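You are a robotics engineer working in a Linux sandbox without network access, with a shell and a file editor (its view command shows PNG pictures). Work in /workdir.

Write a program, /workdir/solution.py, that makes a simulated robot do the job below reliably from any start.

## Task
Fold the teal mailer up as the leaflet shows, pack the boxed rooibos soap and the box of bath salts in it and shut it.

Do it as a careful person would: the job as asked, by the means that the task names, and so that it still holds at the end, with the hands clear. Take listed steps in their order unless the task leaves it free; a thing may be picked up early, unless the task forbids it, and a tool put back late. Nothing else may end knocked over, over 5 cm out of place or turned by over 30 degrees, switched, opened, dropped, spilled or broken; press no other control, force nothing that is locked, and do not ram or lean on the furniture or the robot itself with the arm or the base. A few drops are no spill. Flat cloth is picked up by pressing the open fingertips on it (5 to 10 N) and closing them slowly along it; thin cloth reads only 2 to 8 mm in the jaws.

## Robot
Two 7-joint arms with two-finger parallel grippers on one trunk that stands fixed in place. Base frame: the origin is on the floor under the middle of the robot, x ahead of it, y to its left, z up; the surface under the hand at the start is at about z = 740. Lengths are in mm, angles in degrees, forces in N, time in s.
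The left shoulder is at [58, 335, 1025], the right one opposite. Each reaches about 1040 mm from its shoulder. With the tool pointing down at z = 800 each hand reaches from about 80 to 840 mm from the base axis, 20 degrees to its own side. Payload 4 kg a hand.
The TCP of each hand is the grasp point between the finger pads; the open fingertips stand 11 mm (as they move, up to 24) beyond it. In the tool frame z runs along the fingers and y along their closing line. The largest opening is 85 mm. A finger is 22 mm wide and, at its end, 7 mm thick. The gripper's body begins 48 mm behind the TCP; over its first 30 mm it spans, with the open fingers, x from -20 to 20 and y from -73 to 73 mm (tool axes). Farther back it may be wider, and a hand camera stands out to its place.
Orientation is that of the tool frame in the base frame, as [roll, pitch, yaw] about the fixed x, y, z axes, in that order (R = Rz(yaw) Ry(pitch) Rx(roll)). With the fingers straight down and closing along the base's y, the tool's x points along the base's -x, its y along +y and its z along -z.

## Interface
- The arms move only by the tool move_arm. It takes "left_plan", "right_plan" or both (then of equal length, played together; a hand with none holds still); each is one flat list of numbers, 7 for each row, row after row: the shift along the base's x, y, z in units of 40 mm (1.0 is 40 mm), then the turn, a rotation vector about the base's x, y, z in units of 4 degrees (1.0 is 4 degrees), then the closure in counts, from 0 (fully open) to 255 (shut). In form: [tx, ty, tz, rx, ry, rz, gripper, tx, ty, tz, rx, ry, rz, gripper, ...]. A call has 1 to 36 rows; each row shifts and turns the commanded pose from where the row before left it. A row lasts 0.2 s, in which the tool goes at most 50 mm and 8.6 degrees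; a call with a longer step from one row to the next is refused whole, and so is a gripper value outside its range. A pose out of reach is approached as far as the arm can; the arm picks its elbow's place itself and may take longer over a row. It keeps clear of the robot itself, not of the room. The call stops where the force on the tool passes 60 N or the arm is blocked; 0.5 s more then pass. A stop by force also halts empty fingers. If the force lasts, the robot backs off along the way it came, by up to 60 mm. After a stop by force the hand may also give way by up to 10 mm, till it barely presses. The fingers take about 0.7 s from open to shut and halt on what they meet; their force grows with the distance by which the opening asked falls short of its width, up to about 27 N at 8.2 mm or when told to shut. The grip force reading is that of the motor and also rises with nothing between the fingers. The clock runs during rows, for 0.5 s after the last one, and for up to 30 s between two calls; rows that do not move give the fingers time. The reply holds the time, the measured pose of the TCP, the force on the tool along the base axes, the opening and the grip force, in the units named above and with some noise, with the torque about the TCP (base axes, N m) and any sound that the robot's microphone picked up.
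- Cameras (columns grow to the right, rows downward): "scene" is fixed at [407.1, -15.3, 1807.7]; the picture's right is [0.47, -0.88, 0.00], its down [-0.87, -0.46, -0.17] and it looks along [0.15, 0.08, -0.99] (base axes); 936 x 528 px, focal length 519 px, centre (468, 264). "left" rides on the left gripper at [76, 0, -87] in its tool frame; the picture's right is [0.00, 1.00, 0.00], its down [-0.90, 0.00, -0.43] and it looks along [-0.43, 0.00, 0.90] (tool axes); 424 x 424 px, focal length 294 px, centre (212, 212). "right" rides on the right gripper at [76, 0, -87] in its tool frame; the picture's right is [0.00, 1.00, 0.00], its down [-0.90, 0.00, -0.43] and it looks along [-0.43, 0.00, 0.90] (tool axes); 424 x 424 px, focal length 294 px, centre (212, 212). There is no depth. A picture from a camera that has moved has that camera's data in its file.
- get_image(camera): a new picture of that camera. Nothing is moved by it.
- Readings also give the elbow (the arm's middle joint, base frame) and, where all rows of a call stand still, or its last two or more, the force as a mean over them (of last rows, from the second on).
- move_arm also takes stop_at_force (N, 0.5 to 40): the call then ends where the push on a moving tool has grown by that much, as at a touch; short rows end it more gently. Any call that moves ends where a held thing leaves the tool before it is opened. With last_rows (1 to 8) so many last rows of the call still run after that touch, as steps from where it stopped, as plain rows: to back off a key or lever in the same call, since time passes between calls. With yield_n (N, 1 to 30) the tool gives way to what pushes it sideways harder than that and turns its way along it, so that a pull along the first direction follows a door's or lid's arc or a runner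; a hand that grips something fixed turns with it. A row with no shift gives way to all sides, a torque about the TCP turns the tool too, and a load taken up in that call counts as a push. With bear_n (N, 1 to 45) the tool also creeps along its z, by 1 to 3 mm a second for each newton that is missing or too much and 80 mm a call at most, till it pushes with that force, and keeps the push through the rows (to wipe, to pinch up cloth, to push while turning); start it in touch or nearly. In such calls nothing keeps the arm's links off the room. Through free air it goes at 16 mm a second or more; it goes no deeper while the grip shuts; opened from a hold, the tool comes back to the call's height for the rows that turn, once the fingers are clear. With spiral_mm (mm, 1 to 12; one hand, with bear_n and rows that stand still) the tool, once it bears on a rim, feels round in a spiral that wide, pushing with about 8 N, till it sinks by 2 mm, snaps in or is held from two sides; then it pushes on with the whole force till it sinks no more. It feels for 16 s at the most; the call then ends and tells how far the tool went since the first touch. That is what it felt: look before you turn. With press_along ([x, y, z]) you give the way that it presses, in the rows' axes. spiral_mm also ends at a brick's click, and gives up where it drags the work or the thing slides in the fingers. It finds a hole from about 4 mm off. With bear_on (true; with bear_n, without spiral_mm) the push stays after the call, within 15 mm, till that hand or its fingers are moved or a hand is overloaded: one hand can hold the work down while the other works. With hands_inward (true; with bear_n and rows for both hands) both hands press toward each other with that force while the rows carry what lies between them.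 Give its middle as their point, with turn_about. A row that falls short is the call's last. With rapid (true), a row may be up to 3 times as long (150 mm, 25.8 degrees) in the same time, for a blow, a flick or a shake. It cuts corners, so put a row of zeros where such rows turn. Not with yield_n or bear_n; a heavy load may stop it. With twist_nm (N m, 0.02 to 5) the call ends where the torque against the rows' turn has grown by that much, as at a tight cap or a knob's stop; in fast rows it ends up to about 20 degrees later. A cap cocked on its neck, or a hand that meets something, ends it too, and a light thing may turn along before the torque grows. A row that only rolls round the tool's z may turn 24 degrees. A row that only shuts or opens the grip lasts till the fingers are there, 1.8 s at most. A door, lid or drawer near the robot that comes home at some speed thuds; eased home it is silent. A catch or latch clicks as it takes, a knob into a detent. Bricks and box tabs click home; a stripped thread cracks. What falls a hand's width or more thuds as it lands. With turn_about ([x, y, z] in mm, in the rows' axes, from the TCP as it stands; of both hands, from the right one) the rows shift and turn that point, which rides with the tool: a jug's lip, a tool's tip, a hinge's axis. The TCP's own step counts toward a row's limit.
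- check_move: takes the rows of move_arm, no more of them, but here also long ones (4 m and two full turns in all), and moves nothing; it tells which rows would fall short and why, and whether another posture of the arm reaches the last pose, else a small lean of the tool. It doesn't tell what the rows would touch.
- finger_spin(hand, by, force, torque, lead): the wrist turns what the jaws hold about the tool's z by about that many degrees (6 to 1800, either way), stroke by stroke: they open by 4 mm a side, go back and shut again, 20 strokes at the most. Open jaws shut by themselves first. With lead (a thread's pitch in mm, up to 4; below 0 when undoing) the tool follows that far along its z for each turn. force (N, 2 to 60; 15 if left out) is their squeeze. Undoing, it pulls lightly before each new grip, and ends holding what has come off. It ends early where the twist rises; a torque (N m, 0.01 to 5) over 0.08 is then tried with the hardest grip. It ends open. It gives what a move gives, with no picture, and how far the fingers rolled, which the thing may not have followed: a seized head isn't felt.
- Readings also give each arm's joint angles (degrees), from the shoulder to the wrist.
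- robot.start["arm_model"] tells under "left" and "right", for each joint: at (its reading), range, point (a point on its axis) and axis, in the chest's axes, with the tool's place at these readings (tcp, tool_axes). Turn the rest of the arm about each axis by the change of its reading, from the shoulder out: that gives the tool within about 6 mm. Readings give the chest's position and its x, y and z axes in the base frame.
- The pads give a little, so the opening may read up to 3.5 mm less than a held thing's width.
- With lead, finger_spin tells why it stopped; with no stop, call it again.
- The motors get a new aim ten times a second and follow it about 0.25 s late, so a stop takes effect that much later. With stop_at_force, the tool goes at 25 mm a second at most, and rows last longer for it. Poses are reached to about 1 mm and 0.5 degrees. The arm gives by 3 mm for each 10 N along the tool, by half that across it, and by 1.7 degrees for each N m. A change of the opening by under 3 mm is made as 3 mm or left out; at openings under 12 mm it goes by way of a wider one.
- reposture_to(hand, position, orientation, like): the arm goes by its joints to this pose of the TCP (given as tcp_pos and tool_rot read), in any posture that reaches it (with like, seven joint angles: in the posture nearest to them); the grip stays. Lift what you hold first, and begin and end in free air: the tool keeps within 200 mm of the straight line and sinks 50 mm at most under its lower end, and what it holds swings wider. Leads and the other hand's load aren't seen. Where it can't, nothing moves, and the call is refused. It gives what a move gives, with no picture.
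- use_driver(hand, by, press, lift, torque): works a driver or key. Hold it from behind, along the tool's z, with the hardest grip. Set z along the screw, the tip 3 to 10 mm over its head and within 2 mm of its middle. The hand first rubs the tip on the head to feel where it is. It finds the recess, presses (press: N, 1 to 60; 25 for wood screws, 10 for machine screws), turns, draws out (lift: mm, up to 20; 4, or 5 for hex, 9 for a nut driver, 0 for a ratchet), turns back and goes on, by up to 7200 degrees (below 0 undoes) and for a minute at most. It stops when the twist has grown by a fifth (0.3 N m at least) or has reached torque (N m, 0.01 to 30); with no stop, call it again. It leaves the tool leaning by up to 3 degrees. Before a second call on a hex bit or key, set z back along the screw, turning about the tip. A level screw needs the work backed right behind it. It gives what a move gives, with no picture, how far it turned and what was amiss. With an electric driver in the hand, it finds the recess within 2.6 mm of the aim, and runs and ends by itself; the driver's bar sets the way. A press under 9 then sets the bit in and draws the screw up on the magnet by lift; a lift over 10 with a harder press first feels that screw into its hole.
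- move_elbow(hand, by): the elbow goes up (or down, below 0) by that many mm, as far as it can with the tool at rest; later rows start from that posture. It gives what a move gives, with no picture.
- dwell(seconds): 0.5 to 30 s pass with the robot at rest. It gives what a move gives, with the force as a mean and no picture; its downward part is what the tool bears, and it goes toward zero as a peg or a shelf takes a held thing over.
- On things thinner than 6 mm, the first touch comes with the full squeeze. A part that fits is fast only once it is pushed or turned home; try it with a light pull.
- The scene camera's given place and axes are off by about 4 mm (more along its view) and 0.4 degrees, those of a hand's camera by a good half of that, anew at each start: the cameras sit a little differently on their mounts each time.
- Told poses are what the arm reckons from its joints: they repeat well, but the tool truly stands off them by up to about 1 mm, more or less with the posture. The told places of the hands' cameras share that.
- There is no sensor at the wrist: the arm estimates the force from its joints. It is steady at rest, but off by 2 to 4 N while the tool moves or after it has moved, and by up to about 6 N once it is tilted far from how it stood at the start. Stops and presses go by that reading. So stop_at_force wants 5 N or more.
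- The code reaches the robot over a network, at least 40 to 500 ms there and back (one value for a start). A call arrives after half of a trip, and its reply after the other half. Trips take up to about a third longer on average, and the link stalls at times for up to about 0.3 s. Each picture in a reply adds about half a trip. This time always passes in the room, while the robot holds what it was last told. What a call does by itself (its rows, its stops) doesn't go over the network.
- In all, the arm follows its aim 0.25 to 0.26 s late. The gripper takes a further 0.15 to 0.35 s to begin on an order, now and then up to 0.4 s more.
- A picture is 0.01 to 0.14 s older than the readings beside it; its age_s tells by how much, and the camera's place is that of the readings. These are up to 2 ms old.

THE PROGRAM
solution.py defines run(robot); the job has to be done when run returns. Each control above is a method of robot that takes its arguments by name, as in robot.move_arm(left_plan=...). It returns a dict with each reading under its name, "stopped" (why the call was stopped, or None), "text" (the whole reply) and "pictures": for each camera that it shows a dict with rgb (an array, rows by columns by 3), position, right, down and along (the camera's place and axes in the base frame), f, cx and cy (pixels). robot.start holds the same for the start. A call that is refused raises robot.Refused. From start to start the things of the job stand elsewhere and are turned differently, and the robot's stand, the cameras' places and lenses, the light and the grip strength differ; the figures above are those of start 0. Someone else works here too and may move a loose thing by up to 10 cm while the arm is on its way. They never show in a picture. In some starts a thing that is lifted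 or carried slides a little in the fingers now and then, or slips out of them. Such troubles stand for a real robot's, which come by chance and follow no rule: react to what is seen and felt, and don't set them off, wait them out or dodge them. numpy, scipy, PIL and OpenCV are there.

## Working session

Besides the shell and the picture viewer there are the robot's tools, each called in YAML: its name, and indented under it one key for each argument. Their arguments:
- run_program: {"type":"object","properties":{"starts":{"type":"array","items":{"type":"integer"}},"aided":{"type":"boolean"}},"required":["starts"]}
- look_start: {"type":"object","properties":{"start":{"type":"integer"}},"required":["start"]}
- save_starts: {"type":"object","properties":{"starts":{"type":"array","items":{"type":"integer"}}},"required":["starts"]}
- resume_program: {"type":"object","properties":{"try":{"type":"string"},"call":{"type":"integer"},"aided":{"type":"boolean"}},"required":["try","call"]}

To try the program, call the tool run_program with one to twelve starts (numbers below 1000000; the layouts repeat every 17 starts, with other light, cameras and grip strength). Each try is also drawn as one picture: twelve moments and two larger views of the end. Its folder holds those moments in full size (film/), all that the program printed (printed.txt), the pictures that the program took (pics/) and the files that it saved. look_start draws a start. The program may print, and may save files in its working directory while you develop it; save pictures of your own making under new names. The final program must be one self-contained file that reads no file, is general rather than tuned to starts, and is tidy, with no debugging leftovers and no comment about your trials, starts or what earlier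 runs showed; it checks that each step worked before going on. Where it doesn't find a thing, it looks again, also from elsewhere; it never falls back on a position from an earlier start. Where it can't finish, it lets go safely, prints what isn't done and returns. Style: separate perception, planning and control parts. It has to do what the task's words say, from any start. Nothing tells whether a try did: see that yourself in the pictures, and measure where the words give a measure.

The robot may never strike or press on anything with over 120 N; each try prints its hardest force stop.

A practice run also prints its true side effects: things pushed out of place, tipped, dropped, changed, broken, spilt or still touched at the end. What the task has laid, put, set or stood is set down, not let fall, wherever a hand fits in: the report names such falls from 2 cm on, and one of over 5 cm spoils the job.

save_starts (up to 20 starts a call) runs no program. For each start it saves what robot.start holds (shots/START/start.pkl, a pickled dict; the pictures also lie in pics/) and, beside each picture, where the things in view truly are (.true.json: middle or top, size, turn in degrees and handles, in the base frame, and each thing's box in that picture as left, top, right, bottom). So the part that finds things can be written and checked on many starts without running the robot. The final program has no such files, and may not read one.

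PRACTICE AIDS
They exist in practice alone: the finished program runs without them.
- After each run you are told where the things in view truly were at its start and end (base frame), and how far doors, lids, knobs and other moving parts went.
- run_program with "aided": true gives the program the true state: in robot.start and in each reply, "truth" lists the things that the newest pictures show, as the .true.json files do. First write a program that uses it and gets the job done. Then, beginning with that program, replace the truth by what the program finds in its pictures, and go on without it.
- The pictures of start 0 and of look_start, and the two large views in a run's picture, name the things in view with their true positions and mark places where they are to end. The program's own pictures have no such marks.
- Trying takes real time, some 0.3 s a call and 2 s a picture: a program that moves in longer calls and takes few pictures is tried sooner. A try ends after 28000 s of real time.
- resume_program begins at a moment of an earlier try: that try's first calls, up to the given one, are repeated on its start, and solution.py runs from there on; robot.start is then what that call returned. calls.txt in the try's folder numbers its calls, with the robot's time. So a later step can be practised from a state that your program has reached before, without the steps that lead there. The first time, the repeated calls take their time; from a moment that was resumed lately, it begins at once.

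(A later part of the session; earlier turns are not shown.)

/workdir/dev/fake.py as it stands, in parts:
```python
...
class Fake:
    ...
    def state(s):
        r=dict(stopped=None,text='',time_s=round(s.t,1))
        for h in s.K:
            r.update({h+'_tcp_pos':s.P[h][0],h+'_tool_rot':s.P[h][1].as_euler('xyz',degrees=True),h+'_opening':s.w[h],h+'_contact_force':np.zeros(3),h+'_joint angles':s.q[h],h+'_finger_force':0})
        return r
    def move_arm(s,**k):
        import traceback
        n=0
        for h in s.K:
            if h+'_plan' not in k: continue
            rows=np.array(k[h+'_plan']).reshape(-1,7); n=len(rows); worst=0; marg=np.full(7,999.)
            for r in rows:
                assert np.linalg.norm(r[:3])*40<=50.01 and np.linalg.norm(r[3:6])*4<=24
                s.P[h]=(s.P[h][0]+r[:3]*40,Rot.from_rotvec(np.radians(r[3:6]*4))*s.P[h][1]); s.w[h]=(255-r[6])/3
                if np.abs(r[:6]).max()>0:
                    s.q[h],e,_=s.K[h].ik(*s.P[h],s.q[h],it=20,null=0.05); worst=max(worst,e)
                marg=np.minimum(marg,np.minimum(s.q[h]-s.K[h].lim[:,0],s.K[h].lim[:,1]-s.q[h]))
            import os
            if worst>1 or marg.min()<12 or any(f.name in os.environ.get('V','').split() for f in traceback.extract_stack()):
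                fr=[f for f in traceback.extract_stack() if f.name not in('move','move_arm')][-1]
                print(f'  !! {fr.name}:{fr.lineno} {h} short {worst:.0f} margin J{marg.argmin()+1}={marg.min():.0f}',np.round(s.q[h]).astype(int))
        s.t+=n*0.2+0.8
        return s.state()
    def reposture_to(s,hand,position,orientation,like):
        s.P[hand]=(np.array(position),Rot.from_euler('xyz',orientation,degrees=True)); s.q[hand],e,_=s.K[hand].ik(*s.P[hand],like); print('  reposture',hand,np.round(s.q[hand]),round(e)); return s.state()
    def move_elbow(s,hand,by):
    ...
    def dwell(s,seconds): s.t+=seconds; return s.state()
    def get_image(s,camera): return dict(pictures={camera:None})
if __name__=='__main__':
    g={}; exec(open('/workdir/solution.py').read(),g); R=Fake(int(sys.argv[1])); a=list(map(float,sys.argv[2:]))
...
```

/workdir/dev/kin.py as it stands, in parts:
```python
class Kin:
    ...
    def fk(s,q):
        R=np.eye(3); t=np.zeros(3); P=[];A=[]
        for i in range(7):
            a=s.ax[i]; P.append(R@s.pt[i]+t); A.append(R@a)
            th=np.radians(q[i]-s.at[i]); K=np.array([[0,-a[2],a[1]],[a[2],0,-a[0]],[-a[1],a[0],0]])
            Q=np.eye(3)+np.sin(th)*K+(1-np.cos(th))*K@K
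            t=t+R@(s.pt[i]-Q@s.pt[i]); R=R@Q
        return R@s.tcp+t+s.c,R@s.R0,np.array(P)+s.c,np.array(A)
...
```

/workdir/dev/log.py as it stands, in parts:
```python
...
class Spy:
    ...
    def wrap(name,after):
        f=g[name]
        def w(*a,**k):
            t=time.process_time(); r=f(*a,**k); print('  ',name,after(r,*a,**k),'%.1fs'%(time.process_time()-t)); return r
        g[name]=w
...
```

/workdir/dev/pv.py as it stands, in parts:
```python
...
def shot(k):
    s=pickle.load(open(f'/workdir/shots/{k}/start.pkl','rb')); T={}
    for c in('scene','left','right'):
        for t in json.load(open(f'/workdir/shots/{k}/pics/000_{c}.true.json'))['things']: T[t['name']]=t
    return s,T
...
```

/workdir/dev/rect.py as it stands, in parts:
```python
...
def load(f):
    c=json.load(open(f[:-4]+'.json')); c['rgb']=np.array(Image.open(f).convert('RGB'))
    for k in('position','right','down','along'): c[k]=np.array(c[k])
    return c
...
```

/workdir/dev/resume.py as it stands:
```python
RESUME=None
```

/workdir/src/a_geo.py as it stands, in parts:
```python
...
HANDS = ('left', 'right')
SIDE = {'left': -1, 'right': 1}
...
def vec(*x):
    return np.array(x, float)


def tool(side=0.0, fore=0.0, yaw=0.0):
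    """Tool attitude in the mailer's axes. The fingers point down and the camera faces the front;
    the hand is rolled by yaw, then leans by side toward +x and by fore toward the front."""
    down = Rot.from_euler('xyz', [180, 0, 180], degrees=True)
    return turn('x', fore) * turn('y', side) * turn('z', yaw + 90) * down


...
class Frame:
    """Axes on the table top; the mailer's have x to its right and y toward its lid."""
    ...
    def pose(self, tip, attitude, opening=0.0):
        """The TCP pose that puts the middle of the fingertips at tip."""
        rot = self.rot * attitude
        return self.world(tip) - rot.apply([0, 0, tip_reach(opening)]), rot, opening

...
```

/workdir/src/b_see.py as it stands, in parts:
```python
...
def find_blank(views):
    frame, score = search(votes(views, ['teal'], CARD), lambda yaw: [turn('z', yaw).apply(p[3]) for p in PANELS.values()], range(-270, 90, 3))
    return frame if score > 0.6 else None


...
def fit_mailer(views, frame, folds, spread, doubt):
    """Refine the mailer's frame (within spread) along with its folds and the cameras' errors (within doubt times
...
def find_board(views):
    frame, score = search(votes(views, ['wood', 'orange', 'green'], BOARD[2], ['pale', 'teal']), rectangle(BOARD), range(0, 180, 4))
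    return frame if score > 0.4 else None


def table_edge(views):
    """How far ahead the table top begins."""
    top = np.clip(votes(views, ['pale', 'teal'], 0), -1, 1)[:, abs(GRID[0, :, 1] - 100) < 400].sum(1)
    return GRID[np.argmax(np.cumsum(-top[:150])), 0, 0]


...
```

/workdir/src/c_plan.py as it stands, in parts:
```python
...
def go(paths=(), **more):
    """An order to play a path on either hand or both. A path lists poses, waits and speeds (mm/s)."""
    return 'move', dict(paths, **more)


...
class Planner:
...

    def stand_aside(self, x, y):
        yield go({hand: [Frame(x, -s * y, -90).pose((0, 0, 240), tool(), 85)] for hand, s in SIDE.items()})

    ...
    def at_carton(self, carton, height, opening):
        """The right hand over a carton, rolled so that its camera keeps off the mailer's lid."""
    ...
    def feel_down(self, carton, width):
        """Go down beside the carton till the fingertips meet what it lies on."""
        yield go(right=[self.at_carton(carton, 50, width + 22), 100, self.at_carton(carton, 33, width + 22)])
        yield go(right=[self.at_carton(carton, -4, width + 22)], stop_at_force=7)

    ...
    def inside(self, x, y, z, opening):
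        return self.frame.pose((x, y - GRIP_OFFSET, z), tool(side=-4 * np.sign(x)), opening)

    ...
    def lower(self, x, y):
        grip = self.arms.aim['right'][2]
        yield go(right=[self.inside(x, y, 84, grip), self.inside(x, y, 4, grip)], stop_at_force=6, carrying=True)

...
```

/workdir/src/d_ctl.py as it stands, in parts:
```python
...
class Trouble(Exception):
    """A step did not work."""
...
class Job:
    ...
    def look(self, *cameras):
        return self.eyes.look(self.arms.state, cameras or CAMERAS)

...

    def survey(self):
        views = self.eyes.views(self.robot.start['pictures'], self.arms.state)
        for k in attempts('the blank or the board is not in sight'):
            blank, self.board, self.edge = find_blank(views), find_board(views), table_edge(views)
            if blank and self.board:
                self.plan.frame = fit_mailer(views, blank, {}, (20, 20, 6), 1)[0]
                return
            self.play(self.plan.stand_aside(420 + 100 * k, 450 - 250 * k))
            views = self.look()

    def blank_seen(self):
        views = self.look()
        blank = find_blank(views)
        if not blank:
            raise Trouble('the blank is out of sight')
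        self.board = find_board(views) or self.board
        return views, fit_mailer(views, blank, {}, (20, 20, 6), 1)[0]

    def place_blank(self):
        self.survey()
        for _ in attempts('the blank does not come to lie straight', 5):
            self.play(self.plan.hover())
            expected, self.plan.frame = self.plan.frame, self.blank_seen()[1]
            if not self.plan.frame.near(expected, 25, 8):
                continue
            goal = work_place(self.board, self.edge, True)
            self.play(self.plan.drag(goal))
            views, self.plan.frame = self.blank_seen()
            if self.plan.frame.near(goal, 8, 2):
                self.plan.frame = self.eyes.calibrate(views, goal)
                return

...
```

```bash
            self.play(self.plan.hands_up())

    def ears(self):
        self.folds.update(front=73, back=67, lid=0)
        for hand in HANDS:
            if hand == 'right':
                self.play(self.plan.swap())
            todo = [f'{hand} back ear', f'{hand} front ear']
            for _ in attempts('an ear does not stay folded'):
                for ear in todo:
                    self.play(self.plan.ear(hand, ear.split()[1]))
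                todo = list(self.stands(dict.fromkeys(todo, 84), hand))
                if not todo:
                    break

    def raise_side(self, hand):
        for _ in attempts(f'the {hand} side does not come up', 4):
            self.play(self.plan.crease_side(hand))
            self.play(self.plan.pinch_side(hand))
            if self.arms.holds(hand):
                self.play(self.plan.raise_side(hand))
                self.folds[hand + ' inner'] = 39
                if not self.stands({hand + ' outer': 42}, hand):
                    return
            self.play(self.plan.unpinch_side(hand))

    def lock_side(self, hand):
        clicks = self.arms.clicks
        self.play(self.plan.roll_side(hand))
        for _ in attempts(f'the {hand} side does not click home', 5):
            self.play(self.plan.press_side(hand))
            if self.arms.clicks > clicks:
                break
            self.play(self.plan.ease_side(hand))
        self.play(self.plan.leave_side(hand))
        self.folds.update({'front': 90, 'back': 90, 'lid': -5, **{f'{hand} {part}': 90 for part in ('outer', 'top', 'inner', 'front ear', 'back ear')}})

    def right_side(self):
        self.raise_side('right')
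        self.play(self.plan.clamp_ears())
        self.lock_side('right')

    def left_side(self):
        self.play(self.plan.slide(work_place(self.board, self.edge, False)))
        self.arms.anchor()
        self.locate(self.look(), (8, 8, 3))
        self.play(self.plan.hold_right())
        self.raise_side('left')
        self.lock_side('left')
        self.play(self.plan.clear_hands())
        self.arms.anchor()

    def find(self, name):
        """Find a carton and hover over it."""
        middle = self.board.origin
        places = middle, (middle + self.plan.frame.origin) / 2, middle + (110, -60, 0), middle + (-90, -60, 0)
        apart = np.abs(self.plan.frame.local(np.dstack([GRID, GRID[..., 0]]).reshape(-1, 3))[:, :2] / (100, 61)).max(1) > 1
        allowed = (np.linalg.norm(GRID - middle[:2], axis=2) < 380) & (GRID[..., 0] > self.edge) & apart.reshape(GRID.shape[:2])
        for place in places:
            self.play(self.plan.look_down(place))
            carton = find_carton(self.look('right'), name, allowed)
            for _ in range(3):
                if not carton:
                    break
                self.play(self.plan.over_carton(carton))
                views = self.look('right')
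                expected, carton = carton, find_carton(views, name, allowed)
                if carton and carton.near(expected, 20, 15):
                    return max((fit_carton(views, name, carton, foot) for foot in (BOARD[2], 0)), key=lambda fit: fit[1])[0]
        raise Trouble(f'the {name} carton is not in sight')

    def pick(self, name):
        width = CARTONS[name][1][1]
        for _ in attempts(f'the {name} carton cannot be grasped', 4):
            carton = self.find(name)
            self.play(self.plan.feel_down(carton, width))
            foot = self.arms.tip('right')[2] - TABLE + 1.5
            if foot < BOARD[2] + 6:
                self.play(self.plan.grasp(carton, foot, width))
                if self.arms.holds('right') and self.arms.opening('right') < width + 4:
                    return
                self.play([go(right=[self.plan.at_carton(carton, foot + GRIP_HEIGHT, width + 22), wait(0.6)])])
            self.play([go(right=[self.plan.at_carton(carton, 60, width + 22)])])

    def slid(self, name):
        """How far the held carton has slid toward the mailer's back."""
        if not self.arms.holds('right'):
            raise Slipped
        rot = self.arms.measured('right')[1] * turn('y', 180)
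        x, share = fit_held(self.look('right')[0], name, self.arms.tip('right') + rot.apply((GRIP_OFFSET, 0, -GRIP_HEIGHT)), rot)
        return x[0] if share > 0.4 else 0.0

    def put(self, name, x):
        self.play(self.plan.bring())
        self.locate(self.look())
        y = 2.5
        for _ in attempts(f'the {name} carton does not go into the mailer'):
            self.play(self.plan.over_mailer(x, y))
            y = 2.5 - self.slid(name)
            self.play(self.plan.lower(x, y))
            if self.arms.tip('right')[2] - TABLE < 20:
                break
            self.play(self.plan.back_out(x, y, self.arms.aim['right'][2]))
        self.play(self.plan.back_out(x, y, CARTONS[name][1][1] + 4))
        self.play(self.plan.leave_mailer())

    def pack(self, name, x):
        for _ in attempts(f'the {name} carton keeps slipping', 4):
            self.pick(name)
            try:
                return self.put(name, x)
            except Slipped:
                self.play([go(right=[(self.arms.aim['right'][0] + 80 * UP, *self.arms.aim['right'][1:])])])

    def pinch_tuck(self, hand, bend, opening):
        for _ in attempts('the tuck flap cannot be pinched'):
            self.play(self.plan.pinch_tuck(hand, bend, opening))
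            if self.arms.holds(hand):
                return
            self.play(self.plan.leave_tuck(hand, bend))
            self.locate(self.look())

    def wing(self, hand):
        for _ in attempts(f'the {hand} wing does not stay folded'):
            self.play(self.plan.wing(hand))
            if not self.stands({hand + ' wing': 92}, hand):
                return

    def lid_flaps(self):
        self.arms.anchor()
        self.locate(self.look())
        self.play(self.plan.turn_to_tuck())
        self.pinch_tuck('right', 0, 60)
        self.play(self.plan.bend_tuck())
        self.folds['tuck'] = 50
        self.wing('left')
        self.pinch_tuck('left', 50, 26)
        self.play(self.plan.pass_tuck())
        self.wing('right')

    def shut(self):
        self.play(self.plan.shut_lid())
        self.folds.update(tuck=91, lid=89)
        views = self.look()
        self.locate(views, (6, 6, 2))
        if fold_seen(views, self.plan.frame, self.folds, 'lid', 84) is not None:
            raise Trouble('the lid does not stay shut')


def run(robot):
    job = Job(robot)
    stages = job.stages()
    try:
        while stages:
            stages[0][1]()
            stages.pop(0)
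    except (Trouble, robot.Refused) as why:
        job.arms.let_go()
        print(f'Stopped: {why}. Not done: {", ".join(name for name, _ in stages)}.')
    else:
        print('The mailer is folded, packed and shut.')
E
cat > dev/log.py <<'E'

# ---- development aids
import json,sys,pickle,time,os
np.set_printoptions(precision=1,suppress=True,linewidth=200)
MID={'front ear':(121.2,-89.2),'back ear':(121.2,89.2),'outer wall':(130,0),'wall top':(164.8,0),'inner wall':(199.1,0),'lid wing':(110.3,180.1),'lid':(0,179.5),'tuck flap':(0,264.9),'front wall':(0,-90.4),'back wall':(0,90.6)}
def true_frame(T):
    M={'front wall':(0,-59),'back wall':(0,59),'left outer wall':(-98.2,0),'right outer wall':(98.2,0)}
    a=[];b=[]
    for n,p in M.items():
        if 'teal mailer '+n in T: a.append(p); b.append(T['teal mailer '+n]['pivot'][:2])
    if 'teal mailer' in T: a.append((0,0)); b.append(T['teal mailer']['centre'][:2])
    for n,t in T.items():
        if 'now' in t and t['centre'][2]<742.5 and n.startswith('teal'):
            k=n[12:]; sg=-1 if 'left' in k else 1; c=MID[k.replace('left ','').replace('right ','')]
            a.append((sg*c[0],c[1])); b.append(t['centre'][:2])
    if len(a)<2: return None
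    a=np.array(a)@[1,1j]; b=np.array(b)@[1,1j]; r=np.sum((b-b.mean())*np.conj(a-a.mean())); r/=abs(r); o=b.mean()-r*a.mean()
    return Frame(o.real,o.imag,np.degrees(np.angle(r)))
class Spy:
    def __init__(s,robot):
        s.robot=robot; s.Refused=robot.Refused; s.start=dict(robot.start); s.n=RESUME['call'] if RESUME else 0; s.job=None; s.truth={}; s.note(robot.start); s.was=None
        if 'left_tcp_pos' not in s.start: s.start.update(robot.dwell(seconds=0.5)); s.n+=1
        if 'arm_model' not in s.start: s.start['arm_model']=ARM_MODEL
    def note(s,r):
        if r.get('truth'): s.truth={x['name']:x for x in r['truth']}
    def save(s,**k):
        J=s.job
        with open('log.jsonl','a') as f: f.write(json.dumps(dict(n=s.n,frame=[*J.plan.frame.origin[:2],J.plan.frame.yaw],folds=J.folds,doubt=J.eyes.doubt,errors={c:list(e) for c,e in J.eyes.errors.items()},
            board=J.board and [*J.board.origin[:2],J.board.yaw],edge=J.edge,held=J.plan.held and [list(J.plan.held[0]),list(J.plan.held[1].as_quat()),0],
            aim={h:[list(a[0]),list(a[1].as_quat()),float(a[2])] for h,a in J.arms.aim.items()},**k),default=float)+'\n')
    def tell(s,r,hands):
        J=s.job; A=J.arms; F=J.plan.frame; old=A.state; A.state=r; i=F.rot.inv()
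        for h in hands:
            print(f"   #{s.n} t={r['time_s']} {h[0]}",F.local(A.tip(h)),'e',i.apply(A.measured(h)[0]-A.aim[h][0]),'F',i.apply(r[h+'_contact_force']),'w',A.opening(h),np.round(r[h+'_joint angles']).astype(int))
        A.state=old
        extra=[l[:200] for l in r['text'].split('\n') if l and not l.startswith(('left_','right_','chest','time_s','left joints','right joints','stops so far'))]
        if extra: print('  TXT',s.n,extra)
    def move_arm(s,**k):
        s.n+=1; r=s.robot.move_arm(**k); s.tell(r,[h for h in HANDS if h+'_plan' in k]); s.save(stopped=bool(r['stopped'])); return r
    def reposture_to(s,**k):
        s.n+=1; r=s.robot.reposture_to(**k); print('   reposture'); s.tell(r,[k['hand']]); return r
    def move_elbow(s,**k):
        s.n+=1; r=s.robot.move_elbow(**k); s.tell(r,[k['hand']]); return r
    def get_image(s,camera):
        s.n+=1; r=s.robot.get_image(camera=camera); s.note(r)
        s.save(cam=camera,truth=r.get('truth'),state={k:v for k,v in s.job.arms.state.items() if k.startswith(('left_','right_'))}); return r
    def __getattr__(s,k): return getattr(s.robot,k)
    def angles(s):
        sh=lambda n:''.join(w[0] for w in n.split()[2:]) if n.split()[2]!='lid' else 'lid'
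        return ' '.join(f"{sh(n)}={t['now']:.0f}" for n,t in sorted(s.truth.items()) if 'now' in t and n.startswith('teal') and abs(t['now'])>1.5)
SPY=None
def off(F,T): return f"{T.local(F.origin)[:2]} {(F.yaw-T.yaw+90)%180-90:.1f}" if T and F else None
NAMES={'soap':'boxed rooibos soap','salts':'box of bath salts'}
def spy_on():
    g=globals()
    def wrap(name,after):
        f=g[name]
        def w(*a,**k):
            t=time.process_time(); r=f(*a,**k); print('  ',name,after(r,*a,**k),'%.1fs'%(time.process_time()-t)); return r
        g[name]=w
    wrap('fit_mailer',lambda r,v,F,*a:f"{[x.camera[0] for x in v]} was {off(F,true_frame(SPY.truth))} now {off(r[0],true_frame(SPY.truth))} share {r[1]:.2f} moved {off(r[0],F)}")
    wrap('fold_seen',lambda r,v,F,folds,name,least:f"{name} {r}")
    def cf(name):
        t=SPY.truth.get(NAMES[name]); return t and Frame(*t['centre'][:2],t['yaw'])
    wrap('find_carton',lambda r,v,name,al:f"{name} {r and r.origin[:2]} err {off(r,cf(name))}")
    wrap('fit_carton',lambda r,v,name,F,foot:f"{name} foot {foot} err {off(r[0],cf(name))} share {r[1]:.2f}")
    def held(r,v,name,foot,rot):
        t=SPY.truth.get(NAMES[name]); return f"{r[0]} share {r[1]:.2f} true {t and (rot.inv().apply(t['centre']-foot)-[0,0,t['size'][2]/2],t['tilt'])}"
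    wrap('fit_held',held)
    wrap('find_board',lambda r,v:r and (r.origin[:2],r.yaw))
    play=Arms.play
    def p(s,step):
        print('step',getattr(step,'__name__','-'),f'#{SPY.n}'); return play(s,step)
    Arms.play=p
    look=Eyes.look
    def l(s,state,cams):
        r=look(s,state,cams); F=SPY.job.plan.frame
        print(f'  see #{SPY.n}',SPY.angles(),[(n,F.local(SPY.truth[m]['centre']),round(SPY.truth[m]['yaw']-F.yaw),SPY.truth[m]['tilt']) for n,m in NAMES.items() if m in SPY.truth and 'left outer' in SPY.job.folds]); return r
    Eyes.look=l
    init=Job.__init__
    def i(s,robot):
        init(s,robot); SPY.job=s
        if RESUME and 'aim' in RESUME:
            R=RESUME; s.plan.frame=Frame(*R['frame']); s.folds=R['folds']; s.eyes.doubt=R['doubt']; s.eyes.errors={c:np.array(e) for c,e in R['errors'].items()}
            s.board=R['board'] and Frame(*R['board']); s.edge=R['edge']; pose=lambda a:(np.array(a[0]),Rot.from_quat(a[1]),a[2]); s.plan.held=R['held'] and pose(R['held'])
            s.arms.aim={h:pose(a) for h,a in R['aim'].items()}
            if R.get('stopped'): s.arms.settle(HANDS)
    Job.__init__=i
    stages=Job.stages
    Job.stages=lambda s:(g['custom'](s,stages(s)) if 'custom' in g else stages(s))
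_run=run
def run(robot):
    global SPY
    SPY=Spy(robot); spy_on(); _run(SPY)
E
cat > dev/res.py <<'E'
"""usage: res.py [try call] : writes dev/resume.py"""
import sys,json,os
R=None
if len(sys.argv)>1:
    t,c=sys.argv[1],int(sys.argv[2]); R=dict(call=c)
    L=[json.loads(l) for l in open(f'/workdir/runs/{t}/log.jsonl')]; A=[l for l in L if l['n']<=c]; B=[l for l in L if l['n']>c]
    R.update({k:v for k,v in A[-1].items() if k not in('truth','state')})
    if B and 'cam' in A[-1]: R.update({k:B[0][k] for k in('frame','folds','doubt','errors','board')})
open('/workdir/dev/resume.py','w').write(f'RESUME={R!r}\n'); print(R and {k:R[k] for k in('n','frame','folds')})
E
cat > mk.sh <<'E'
#!/bin/bash
cd /workdir
if [ "$1" = final ]; then cat src/a_geo.py src/b_see.py src/c_plan.py src/d_ctl.py > solution.py
else cat src/a_geo.py src/b_see.py src/c_plan.py src/d_ctl.py dev/model.py dev/resume.py dev/log.py "$@" > solution.py; fi
python3 -m py_compile solution.py; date
E
python3 dev/res.py; ./mk.sh; cat dev/kin.py
```

```text
None
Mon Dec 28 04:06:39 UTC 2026
class Kin:
    def __init__(s,start,hand):
        m=start['arm_model'][hand]
        s.at=np.array(m['at']); s.lim=np.array(m['range']); s.pt=np.array(m['point']); s.ax=np.array(m['axis']); s.ax/=np.linalg.norm(s.ax,axis=1)[:,None]
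        s.tcp=np.array(m['tcp']); s.R0=Rot.from_matrix(np.array(m['tool_axes']).T).as_matrix(); s.c=np.array(start['chest position'])
    def fk(s,q):
        R=np.eye(3); t=np.zeros(3); P=[];A=[]
        for i in range(7):
            a=s.ax[i]; P.append(R@s.pt[i]+t); A.append(R@a)
            th=np.radians(q[i]-s.at[i]); K=np.array([[0,-a[2],a[1]],[a[2],0,-a[0]],[-a[1],a[0],0]])
            Q=np.eye(3)+np.sin(th)*K+(1-np.cos(th))*K@K
            t=t+R@(s.pt[i]-Q@s.pt[i]); R=R@Q
        return R@s.tcp+t+s.c,R@s.R0,np.array(P)+s.c,np.array(A)
    def ik(s,p,R,q0,it=60,null=0.0):
        q=np.array(q0,float); R=R.as_matrix(); mid=s.lim.mean(1); half=(s.lim[:,1]-s.lim[:,0])/2
        for k in range(it):
            x,Q,P,A=s.fk(q); e=np.r_[(p-x)/300,Rot.from_matrix(R@Q.T).as_rotvec()]
            J=np.vstack([np.cross(A,x-P).T/300,A.T])
            Ji=J.T@np.linalg.inv(J@J.T+1e-4*np.eye(6)); dq=Ji@e
            if null and k<it-8:
                u=(q-mid)/half; dq+=(np.eye(7)-Ji@J)@(-null*np.sign(u)*np.abs(u)**7-null*np.radians(q-np.array([-20,35,-48,85,25,70,0]))*[.3,1,1,0,.3,0,0])
            m=np.abs(dq).max()
            if m>0.3: dq*=0.3/m
            q=np.clip(q+np.degrees(dq),s.lim[:,0],s.lim[:,1])
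            if m<1e-4: break
        x,Q,P,A=s.fk(q)
        return q,np.linalg.norm(p-x)+300*Rot.from_matrix(R@Q.T).magnitude(),P[3]
```

```bash
cd /workdir && python3 - <<'E'
s=open('src/c_plan.py').read()
s=s.replace("yield go(right=[self.at_carton(carton, -4, width + 22)], stop_at_force=7)","yield go(right=[15, self.at_carton(carton, -4, width + 22)], stop_at_force=7)")
s=s.replace("yield go(right=[self.inside(x, y, 84, grip), self.inside(x, y, 4, grip)], stop_at_force=6, carrying=True)","yield go(right=[self.inside(x, y, 84, grip), 15, self.inside(x, y, 4, grip)], stop_at_force=6, carrying=True)")
open('src/c_plan.py','w').write(s)
s=open('src/d_ctl.py').read()
a=s.index("    def survey(self):"); b=s.index("    def place_blank(self):")
s=s[:a]+'''    def survey(self):
        views = self.eyes.views(self.robot.start['pictures'], self.arms.state)
        for aside in None, (420, 450), (520, 200):
            if aside:
                self.play(self.plan.stand_aside(*aside))
                views = self.look()
            blank, self.board, self.edge = find_blank(views), find_board(views), table_edge(views)
            if blank and self.board:
                self.plan.frame = fit_mailer(views, blank, {}, (20, 20, 6), 1)[0]
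                return
        raise Trouble('the blank or the board is not in sight')

    def blank_seen(self):
        views = self.look()
        blank = find_blank(views)
        if not blank:
            self.play(self.plan.stand_aside(420, 450))
            self.survey()
        return views, fit_mailer(views, blank, {}, (20, 20, 6), 1)[0] if blank else self.plan.frame

'''+s[b:]
s=s.replace('''        if not blank:
            self.play(self.plan.stand_aside(420, 450))
            self.survey()
        return views, fit_mailer(views, blank, {}, (20, 20, 6), 1)[0] if blank else self.plan.frame
''','''        return views, fit_mailer(views, blank or self.plan.frame, {}, (20, 20, 6), 1)[0]
''')
open('src/d_ctl.py','w').write(s)
s=open('src/b_see.py').read()
s=s.replace("return frame if score > 0.6 else None","return frame if score > 0.5 else None")
open('src/b_see.py','w').write(s)
s=open('dev/log.py').read()
s=s.replace("    wrap('fold_seen'","    wrap('search',lambda r,*a,**k:'%.2f'%r[1])\n    wrap('fold_seen'")
open('dev/log.py','w').write(s)
s=open('dev/fake.py').read()
s=s[:s.index("if __name__")]
s=s.replace("s.w[h]=(255-r[6])/3","s.w[h]=(255-r[6])/3+(3 if r[6]==255 else 4 if round(r[6]) in(111,129) else 0)")
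s=s.replace("r=dict(stopped=None,text='',","r=dict(stopped=None,text='click',")
s=s.replace("h+'_finger_force':0}","h+'_finger_force':0,h+'_elbow':s.K[h].fk(s.q[h])[2][3]}")
s=s.replace("""                fr=[f for f in traceback.extract_stack() if f.name not in('move','move_arm')][-1]
                print(f'  !! {fr.name}:{fr.lineno} {h}""","""                print(f'  !! {STEP[0]} {h}""")
s=s.replace("any(f.name in os.environ.get('V','').split() for f in traceback.extract_stack())","STEP[0] in os.environ.get('V','').split()")
s=s.replace("print('  reposture',hand,np.round(s.q[hand]),round(e)); ","")
s=s.replace("dict(pictures={camera:None})","dict(pictures={camera:s.start['pictures'][camera]})")
s+='''STEP=['']
def trial(k,tweak=None):
    g={}; exec(''.join(open(f'/workdir/src/{n}.py').read() for n in('a_geo','b_see','c_plan','d_ctl')),g); R=Fake(k); T={}
    for c in('scene','left','right'):
        for t in json.load(open(f'/workdir/shots/{k}/pics/000_{c}.true.json'))['things']: T[t['name']]=t
    N={'soap':'boxed rooibos soap','salts':'box of bath salts'}; J=[]
    init=g['Job'].__init__
    def i(s,r): init(s,r); J.append(s)
    g['Job'].__init__=i
    play=g['Arms'].play
    def p(s,step): STEP[0]=getattr(step,'__name__','-'); return play(s,step)
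    g['Arms'].play=p
    fb=g['find_blank']; g['find_blank']=lambda v:fb(v) if J[0].plan.frame is g['SQUARE'] else J[0].plan.frame
    g['Eyes'].look=lambda s,state,cams:[type('V',(),dict(camera=c,error=np.zeros(6),correct=lambda *a:0))() for c in cams]
    g['fit_mailer']=lambda v,f,*a:(f,1); g['fold_seen']=lambda *a:None
    g['find_carton']=lambda v,n,a:g['Frame'](*T[N[n]]['centre'][:2],T[N[n]]['yaw']); g['fit_carton']=lambda v,n,f,foot:(f,1); g['fit_held']=lambda *a:(np.zeros(3),1)
    if tweak: tweak(g,T)
    g['run'](R); print(k,'time',round(R.t))
if __name__=='__main__':
    for k in sys.argv[1:]: trial(int(k))
'''
open('dev/fake.py','w').write(s)
E
time python3 dev/fake.py 0 1 2 3 4 5 6 7 8 9 10 11 12 13 14 15 16
```

```text
  !! roll_side left short 0 margin J4=12 [ -6  49 -35 131 -43 -49  35]
  !! clear_hands left short 0 margin J4=8 [-59  28 -40 100 -17  52  38]
The mailer is folded, packed and shut.
0 time 336
  !! front_wall left short 0 margin J4=12 [-24  29 -54 133  42  36 118]
  !! front_wall left short 0 margin J4=10 [ -6  40 -38 134  62  27  96]
  !! front_wall left short 0 margin J4=12 [-14  37 -47 128  48  36 111]
  !! front_wall left short 0 margin J4=11 [-36  49 -54 118  36  31 143]
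  !! roll_side right short 0 margin J4=8 [  -9   81  -69  128  160   55 -135]
  !! roll_side left short 0 margin J4=12 [ -6  49 -35 131 -43 -49  35]
  !! clear_hands left short 0 margin J4=8 [-59  28 -40  99 -17  52  38]
The mailer is folded, packed and shut.
1 time 338
  !! hover left short 277 margin J7=0 [  22   79  104   74  -83  106 -175]
  !! drag left short 274 margin J7=0 [  24   83   90   79  -83   92 -175]
  !! drag left short 269 margin J7=0 [  30   82   90   94  -82   90 -175]
  !! drag left short 167 margin J7=0 [  26   79  107   86  -80  107 -175]
  !! front_wall left short 111 margin J7=0 [   9   20    9  131   -6   29 -175]
  !! front_wall left short 0 margin J7=0 [  14   33    8  132  -18   15 -170]
  !! front_wall left short 0 margin J7=0 [  15   28   11  126  -12   27 -175]
  !! front_wall left short 0 margin J7=0 [ -25   40  -21  112  -11   34 -163]
  !! raise_lid left short 87 margin J7=0 [  17   78   60   35  -61   75 -175]
  !! raise_lid left short 78 margin J7=0 [  19   76   60   42  -61   73 -175]
  !! raise_lid left short 90 margin J7=0 [  17   77   60   35  -61   75 -175]
  !! raise_lid left short 73 margin J7=0 [  36   42   55   89  -41   60 -175]
  !! back_wall left short 836 margin J6=0 [  20   84   86   52  -86  110 -175]
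  !! back_wall left short 821 margin J7=0 [  20   84   86   51  -86  110 -175]
  !! back_wall left short 862 margin J6=0 [  22   85   92   44  -76  111 -124]
  !! raise_side right short 0 margin J6=10 [ 50  73 -37  16  43 107 -59]
  !! roll_side left short 0 margin J4=12 [ -7  49 -34 132 -42 -49  35]
  !! clear_hands left short 0 margin J4=8 [-61  29 -41  99 -15  53  37]
The mailer is folded, packed and shut.
2 time 340
  !! front_wall left short 0 margin J4=11 [-24  29 -54 134  42  36 117]
  !! front_wall left short 0 margin J4=10 [ -6  40 -38 134  63  26  95]
  !! front_wall left short 0 margin J4=11 [-14  36 -47 128  49  35 110]
  !! front_wall left short 0 margin J4=10 [-36  49 -54 119  36  30 143]
  !! roll_side right short 0 margin J4=8 [  -9   81  -69  128  160   55 -136]
  !! roll_side left short 0 margin J4=12 [ -6  49 -35 131 -43 -49  35]
  !! clear_hands left short 0 margin J4=8 [-59  28 -40  99 -17  52  38]
The mailer is folded, packed and shut.
3 time 339
  !! front_wall left short 0 margin J4=10 [-31  28 -55 135  42  35 123]
  !! front_wall left short 0 margin J4=8 [-11  39 -37 136  65  25  98]
  !! front_wall left short 0 margin J4=9 [-19  36 -47 130  49  34 114]
  !! front_wall left short 0 margin J4=8 [-42  50 -55 119  37  32 147]
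  !! roll_side right short 0 margin J5=10 [  -3   79  -68  125  160   55 -139]
  !! roll_side left short 0 margin J4=12 [ -6  49 -35 131 -43 -49  35]
  !! clear_hands left short 0 margin J4=8 [-59  28 -40  99 -17  52  38]
The mailer is folded, packed and shut.
4 time 341
  !! hover left short 262 margin J7=0 [  20   81  109   84  -83  109 -175]
  !! drag left short 260 margin J7=0 [  22   84   92   89  -84   92 -175]
  !! drag left short 259 margin J7=0 [  33   82   91   95  -82   90 -175]
  !! drag left short 176 margin J7=0 [  29   80  108   87  -80  108 -175]
  !! front_wall left short 121 margin J7=0 [  18   20   15  131  -11   29 -175]
  !! front_wall left short 0 margin J7=0 [  19   33   10  132  -20   16 -171]
  !! front_wall left short 0 margin J7=0 [  22   29   15  125  -15   27 -175]
  !! front_wall left short 0 margin J7=0 [ -21   39  -21  112  -13   33 -164]
  !! front_wall left short 0 margin J7=11 [ -26   30  -24  118  -14   36 -164]
  !! raise_lid left short 98 margin J7=0 [  19   78   62   35  -62   76 -175]
  !! raise_lid left short 89 margin J7=0 [  21   77   63   41  -63   74 -175]
  !! raise_lid left short 101 margin J7=0 [  19   78   62   35  -62   76 -175]
  !! raise_lid left short 83 margin J7=0 [  41   45   60   89  -45   62 -175]
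  !! back_wall left short 842 margin J6=0 [  22   84   85   53  -86  110 -175]
  !! back_wall left short 831 margin J7=0 [  22   84   85   51  -86  109 -175]
  !! back_wall left short 911 margin J6=0 [  21   86   91   37  -78  113 -141]
  !! back_wall left short 0 margin J6=11 [-11  64 -24  61   7  86 -12]
  !! roll_side left short 0 margin J4=12 [ -6  49 -35 131 -43 -49  35]
  !! clear_hands left short 0 margin J4=8 [-59  28 -40  99 -17  52  38]
The mailer is folded, packed and shut.
5 time 346
  !! front_wall left short 0 margin J4=11 [-24  29 -55 134  42  36 117]
  !! front_wall left short 0 margin J4=10 [ -6  40 -38 134  63  26  95]
  !! front_wall left short 0 margin J4=11 [-13  36 -47 128  49  35 110]
  !! front_wall left short 0 margin J4=10 [-36  49 -54 119  36  30 143]
  !! roll_side right short 0 margin J4=8 [  -9   81  -69  128  160   55 -136]
  !! roll_side left short 0 margin J4=12 [ -6  49 -35 131 -43 -49  35]
  !! clear_hands left short 0 margin J4=8 [-59  28 -40  99 -17  52  38]
The mailer is folded, packed and shut.
6 time 339
  !! front_wall left short 0 margin J4=11 [-24  29 -54 134  42  36 117]
  !! front_wall left short 0 margin J4=10 [ -6  40 -38 134  63  26  95]
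  !! front_wall left short 0 margin J4=11 [-13  36 -47 128  49  35 110]
  !! front_wall left short 0 margin J4=10 [-36  49 -54 119  36  30 143]
  !! roll_side right short 0 margin J4=8 [  -9   81  -69  128  160   55 -136]
  !! roll_side left short 0 margin J4=12 [ -6  49 -35 131 -43 -49  35]
  !! clear_hands left short 0 margin J4=8 [-59  28 -40  99 -17  52  38]
The mailer is folded, packed and shut.
7 time 341
  !! roll_side left short 0 margin J4=12 [ -6  49 -35 131 -43 -49  35]
  !! clear_hands left short 0 margin J4=8 [-59  28 -40 100 -17  52  38]
The mailer is folded, packed and shut.
8 time 344
  !! front_wall left short 0 margin J4=11 [-25  29 -55 134  42  36 117]
  !! front_wall left short 0 margin J4=10 [ -6  40 -38 134  63  26  95]
  !! front_wall left short 0 margin J4=11 [-14  36 -47 128  49  35 110]
  !! front_wall left short 0 margin J4=10 [-36  49 -54 119  36  30 143]
  !! roll_side right short 0 margin J4=8 [  -9   81  -69  128  160   55 -136]
  !! roll_side left short 0 margin J4=12 [ -6  49 -35 131 -43 -49  35]
  !! clear_hands left short 0 margin J4=8 [-59  28 -40 100 -17  52  38]
The mailer is folded, packed and shut.
9 time 340
  !! front_wall left short 0 margin J4=11 [-24  29 -54 134  42  36 117]
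  !! front_wall left short 0 margin J4=10 [ -6  40 -38 134  63  26  95]
  !! front_wall left short 0 margin J4=11 [-13  36 -47 128  49  35 110]
  !! front_wall left short 0 margin J4=10 [-36  49 -54 119  36  30 143]
  !! roll_side right short 0 margin J4=8 [  -9   81  -69  128  160   55 -136]
  !! roll_side left short 0 margin J4=12 [ -6  49 -35 131 -43 -49  35]
  !! clear_hands left short 0 margin J4=8 [-59  28 -40  99 -17  52  38]
The mailer is folded, packed and shut.
10 time 340
  !! front_wall left short 0 margin J4=11 [-26  29 -54 134  42  36 119]
  !! front_wall left short 0 margin J4=10 [ -8  40 -38 134  63  26  97]
  !! front_wall left short 0 margin J4=11 [-15  36 -47 128  48  35 112]
  !! front_wall left short 0 margin J4=10 [-38  49 -54 118  36  31 144]
  !! roll_side right short 0 margin J4=9 [  -7   80  -69  127  160   55 -136]
  !! roll_side left short 0 margin J4=12 [ -6  49 -35 131 -43 -49  35]
  !! clear_hands left short 0 margin J4=8 [-59  28 -40  99 -17  52  38]
The mailer is folded, packed and shut.
11 time 333
  !! hover right short 165 margin J7=0 [  65   83  113   95  -80  112 -175]
  !! drag right short 169 margin J7=0 [  68   82   92  100  -82   91 -175]
  !! drag right short 442 margin J7=0 [  86   86   96   97  -85   96 -175]
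  !! drag right short 433 margin J7=0 [  84   86  117   94  -83  117 -175]
  !! front_wall right short 904 margin J6=0 [  12   50  -38   86    8   32 -131]
  !! front_wall left short 0 margin J4=11 [ -7  40 -38 133  61  27  97]
  !! front_wall left short 0 margin J4=11 [-36  49 -54 117  36  31 144]
  !! roll_side right short 0 margin J4=9 [  -9   81  -69  127  160   54 -134]
  !! roll_side left short 0 margin J4=12 [ -6  49 -35 131 -43 -49  35]
  !! clear_hands left short 0 margin J4=8 [-59  28 -40  99 -17  52  38]
The mailer is folded, packed and shut.
12 time 337
  !! front_wall left short 0 margin J4=11 [ -7  40 -39 133  61  27  97]
  !! front_wall left short 0 margin J4=11 [-36  49 -54 117  36  31 144]
  !! roll_side right short 0 margin J4=9 [  -9   81  -69  127  160   54 -134]
  !! roll_side left short 0 margin J4=12 [ -6  49 -35 131 -43 -49  35]
  !! clear_hands left short 0 margin J4=8 [-59  28 -40  99 -17  52  38]
The mailer is folded, packed and shut.
13 time 332
  !! roll_side left short 0 margin J4=12 [ -6  49 -35 131 -43 -49  35]
  !! clear_hands left short 0 margin J4=8 [-59  28 -40  99 -17  52  38]
The mailer is folded, packed and shut.
14 time 338
  !! front_wall left short 0 margin J4=11 [-24  29 -54 134  42  36 117]
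  !! front_wall left short 0 margin J4=10 [ -6  40 -38 134  63  26  95]
  !! front_wall left short 0 margin J4=11 [-13  36 -47 128  49  35 110]
  !! front_wall left short 0 margin J4=10 [-36  49 -54 119  36  30 143]
  !! roll_side right short 0 margin J4=8 [  -9   81  -69  128  160   55 -136]
  !! roll_side left short 0 margin J4=12 [ -6  49 -35 131 -43 -49  35]
  !! clear_hands left short 0 margin J4=8 [-59  28 -40  99 -17  52  38]
The mailer is folded, packed and shut.
15 time 333
  !! roll_side left short 0 margin J4=12 [ -6  49 -35 131 -43 -49  35]
  !! clear_hands left short 0 margin J4=8 [-59  28 -40  99 -17  52  38]
The mailer is folded, packed and shut.
16 time 341
real	1m5.850s
user	1m8.783s
sys	0m0.272s
```

```bash
cd /workdir && python3 - <<'E'
exec(open('/workdir/dev/pv.py').read())
for k in range(17):
    s,T=shot(k); print(k,T['teal mailer']['centre'][:2],T['teal mailer']['yaw'],[(np.round(s[h+'_tcp_pos']).astype(int),np.round(s[h+'_tool_rot']).astype(int),np.round(s[h+'_joint angles']).astype(int)) for h in HANDS])
E
```

```text
0 [577.0, 259.0] -113.0 [(array([526, 289, 991]), array([-180,    0,  180]), array([-27,  34, -54,  85,  28,  75, 151])), (array([ 516, -170,  983]), array([-180,    0,  180]), array([ -7,  33, -44,  82,  24,  74, 141]))]
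1 [508.0, 151.0] -143.0 [(array([547, 214, 975]), array([-180,    0, -180]), array([-15,  38, -51,  80,  30,  76, 143])), (array([ 488, -241,  985]), array([-180,    0,  180]), array([-24,  31, -56,  91,  26,  72, 144]))]
2 [593.0, 250.0] -78.0 [(array([ 493,  388, 1018]), array([180,   0, 180]), array([  33,   27,   63,   90,  -24,   78, -148])), (array([ 528, -129,  997]), array([180,   0, 180]), array([  1,  35, -40,  75,  22,  77, 140]))]
3 [437.0, 169.0] -82.0 [(array([549, 304, 992]), array([-180,    0, -180]), array([-34,  48, -78,  80,  47,  88, 140])), (array([ 492, -231, 1013]), array([ 180,    0, -180]), array([-25,  33, -62,  87,  29,  78, 140]))]
4 [530.0, 194.0] -100.0 [(array([ 494,  227, 1043]), array([ 180,    0, -180]), array([-12,  24, -38,  83,  15,  79, 153])), (array([ 521, -154,  982]), array([180,   0, 180]), array([ -2,  33, -39,  81,  21,  74, 142]))]
5 [560.0, 291.0] -70.0 [(array([536, 421, 994]), array([ 180,    0, -180]), array([  11,   28,   35,   83,  -17,   74, -154])), (array([ 532, -110, 1008]), array([-180,    0,  180]), array([  7,  34, -33,  71,  18,  79, 141]))]
6 [470.0, 162.0] -113.0 [(array([ 437,  142, 1047]), array([180,   0, 180]), array([  3,  19, -32,  87,  10,  77, 144])), (array([ 499, -216,  986]), array([180,   0, 180]), array([-20,  34, -57,  88,  29,  74, 140]))]
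7 [527.0, 126.0] -60.0 [(array([503, 206, 979]), array([-180,    0,  180]), array([-10,  29, -40,  88,  19,  70, 147])), (array([ 535, -241,  997]), array([180,   0, 180]), array([-20,  36, -53,  81,  28,  78, 146]))]
8 [611.0, 171.0] -33.0 [(array([510, 188, 979]), array([-180,    0, -180]), array([-14,  35, -53,  85,  28,  74, 138])), (array([ 492, -230, 1036]), array([ 180,    0, -180]), array([-23,  30, -59,  84,  25,  81, 144]))]
9 [478.0, 96.0] -107.0 [(array([522, 148, 983]), array([180,   0, 180]), array([  4,  32, -29,  80,  16,  73, 146])), (array([ 519, -261, 1027]), array([180,   0, 180]), array([-26,  34, -59,  81,  29,  82, 147]))]
10 [509.0, 133.0] -64.0 [(array([ 440,  132, 1042]), array([-180,    0,  180]), array([  7,  19, -28,  86,   9,  77, 144])), (array([ 494, -226,  985]), array([-180,    0,  180]), array([-23,  34, -60,  89,  30,  74, 139]))]
11 [554.0, 217.0] -129.0 [(array([572, 301, 983]), array([-180,    0,  180]), array([-29,  45, -66,  76,  41,  83, 146])), (array([ 524, -146, 1030]), array([180,   0, 180]), array([  1,  31, -36,  73,  18,  81, 144]))]
12 [477.0, 66.0] -59.0 [(array([516, 168, 992]), array([180,   0, 180]), array([ -3,  31, -36,  81,  18,  74, 145])), (array([ 518, -350,  975]), array([180,   0, 180]), array([  40,   39,   75,   91,  -38,   79, -142]))]
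13 [504.0, 238.0] -123.0 [(array([516, 354, 987]), array([-180,    0,  180]), array([-43,  42, -73,  87,  40,  81, 148])), (array([ 442, -125, 1075]), array([-180,    0,  180]), array([  7,  20, -31,  80,  10,  83, 142]))]
14 [593.0, 162.0] -116.0 [(array([ 517,  165, 1015]), array([180,   0, 180]), array([ -4,  31, -40,  78,  20,  78, 144])), (array([ 499, -216, 1039]), array([180,   0, 180]), array([-22,  33, -62,  81,  29,  83, 140]))]
15 [412.0, 223.0] -84.0 [(array([ 488,  239, 1007]), array([180,   0, 180]), array([-17,  25, -42,  89,  17,  73, 152])), (array([ 523, -144,  993]), array([ 180,    0, -180]), array([ -2,  34, -41,  78,  22,  76, 141]))]
16 [587.0, 207.0] -117.0 [(array([ 481,  254, 1049]), array([180,   0, 180]), array([-28,  27, -59,  85,  23,  82, 148])), (array([ 504, -203, 1029]), array([180,   0, 180]), array([-15,  30, -50,  81,  23,  80, 144]))]
```

```bash
cd /workdir && python3 - <<'E'
s=open('src/c_plan.py').read()
s=s.replace('''    def stand_aside(self, x, y):''','''    def unwind(self):
        """All paths count on the elbows being out and the wrists being wound the same way."""
        like = vec(-20, 32, -52, 86, 25, 76, 146)
        for hand, s in SIDE.items():
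            if max(abs(like - self.arms.state[hand + '_joint angles'])) > 70:
                yield 'reposture', dict(hand=hand, pose=Frame(500, -240 * s, -90).pose((0, 0, 250), tool(), 85), like=like)

    def stand_aside(self, x, y):''')
open('src/c_plan.py','w').write(s)
s=open('src/d_ctl.py').read()
s=s.replace('''        views = self.eyes.views(self.robot.start['pictures'], self.arms.state)
        for aside in None, (420, 450), (520, 200):''','''        views = self.eyes.views(self.robot.start['pictures'], self.arms.state)
        self.play(self.plan.unwind())
        for aside in None, (420, 330), (520, 170):''')
open('src/d_ctl.py','w').write(s)
E
python3 dev/fake.py 2 5 12 | grep -v "margin J4"; ./mk.sh
```

```text
  !! raise_side right short 0 margin J6=10 [ 50  73 -37  16  43 107 -59]
The mailer is folded, packed and shut.
2 time 340
The mailer is folded, packed and shut.
5 time 346
The mailer is folded, packed and shut.
12 time 337
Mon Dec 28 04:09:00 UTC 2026
```

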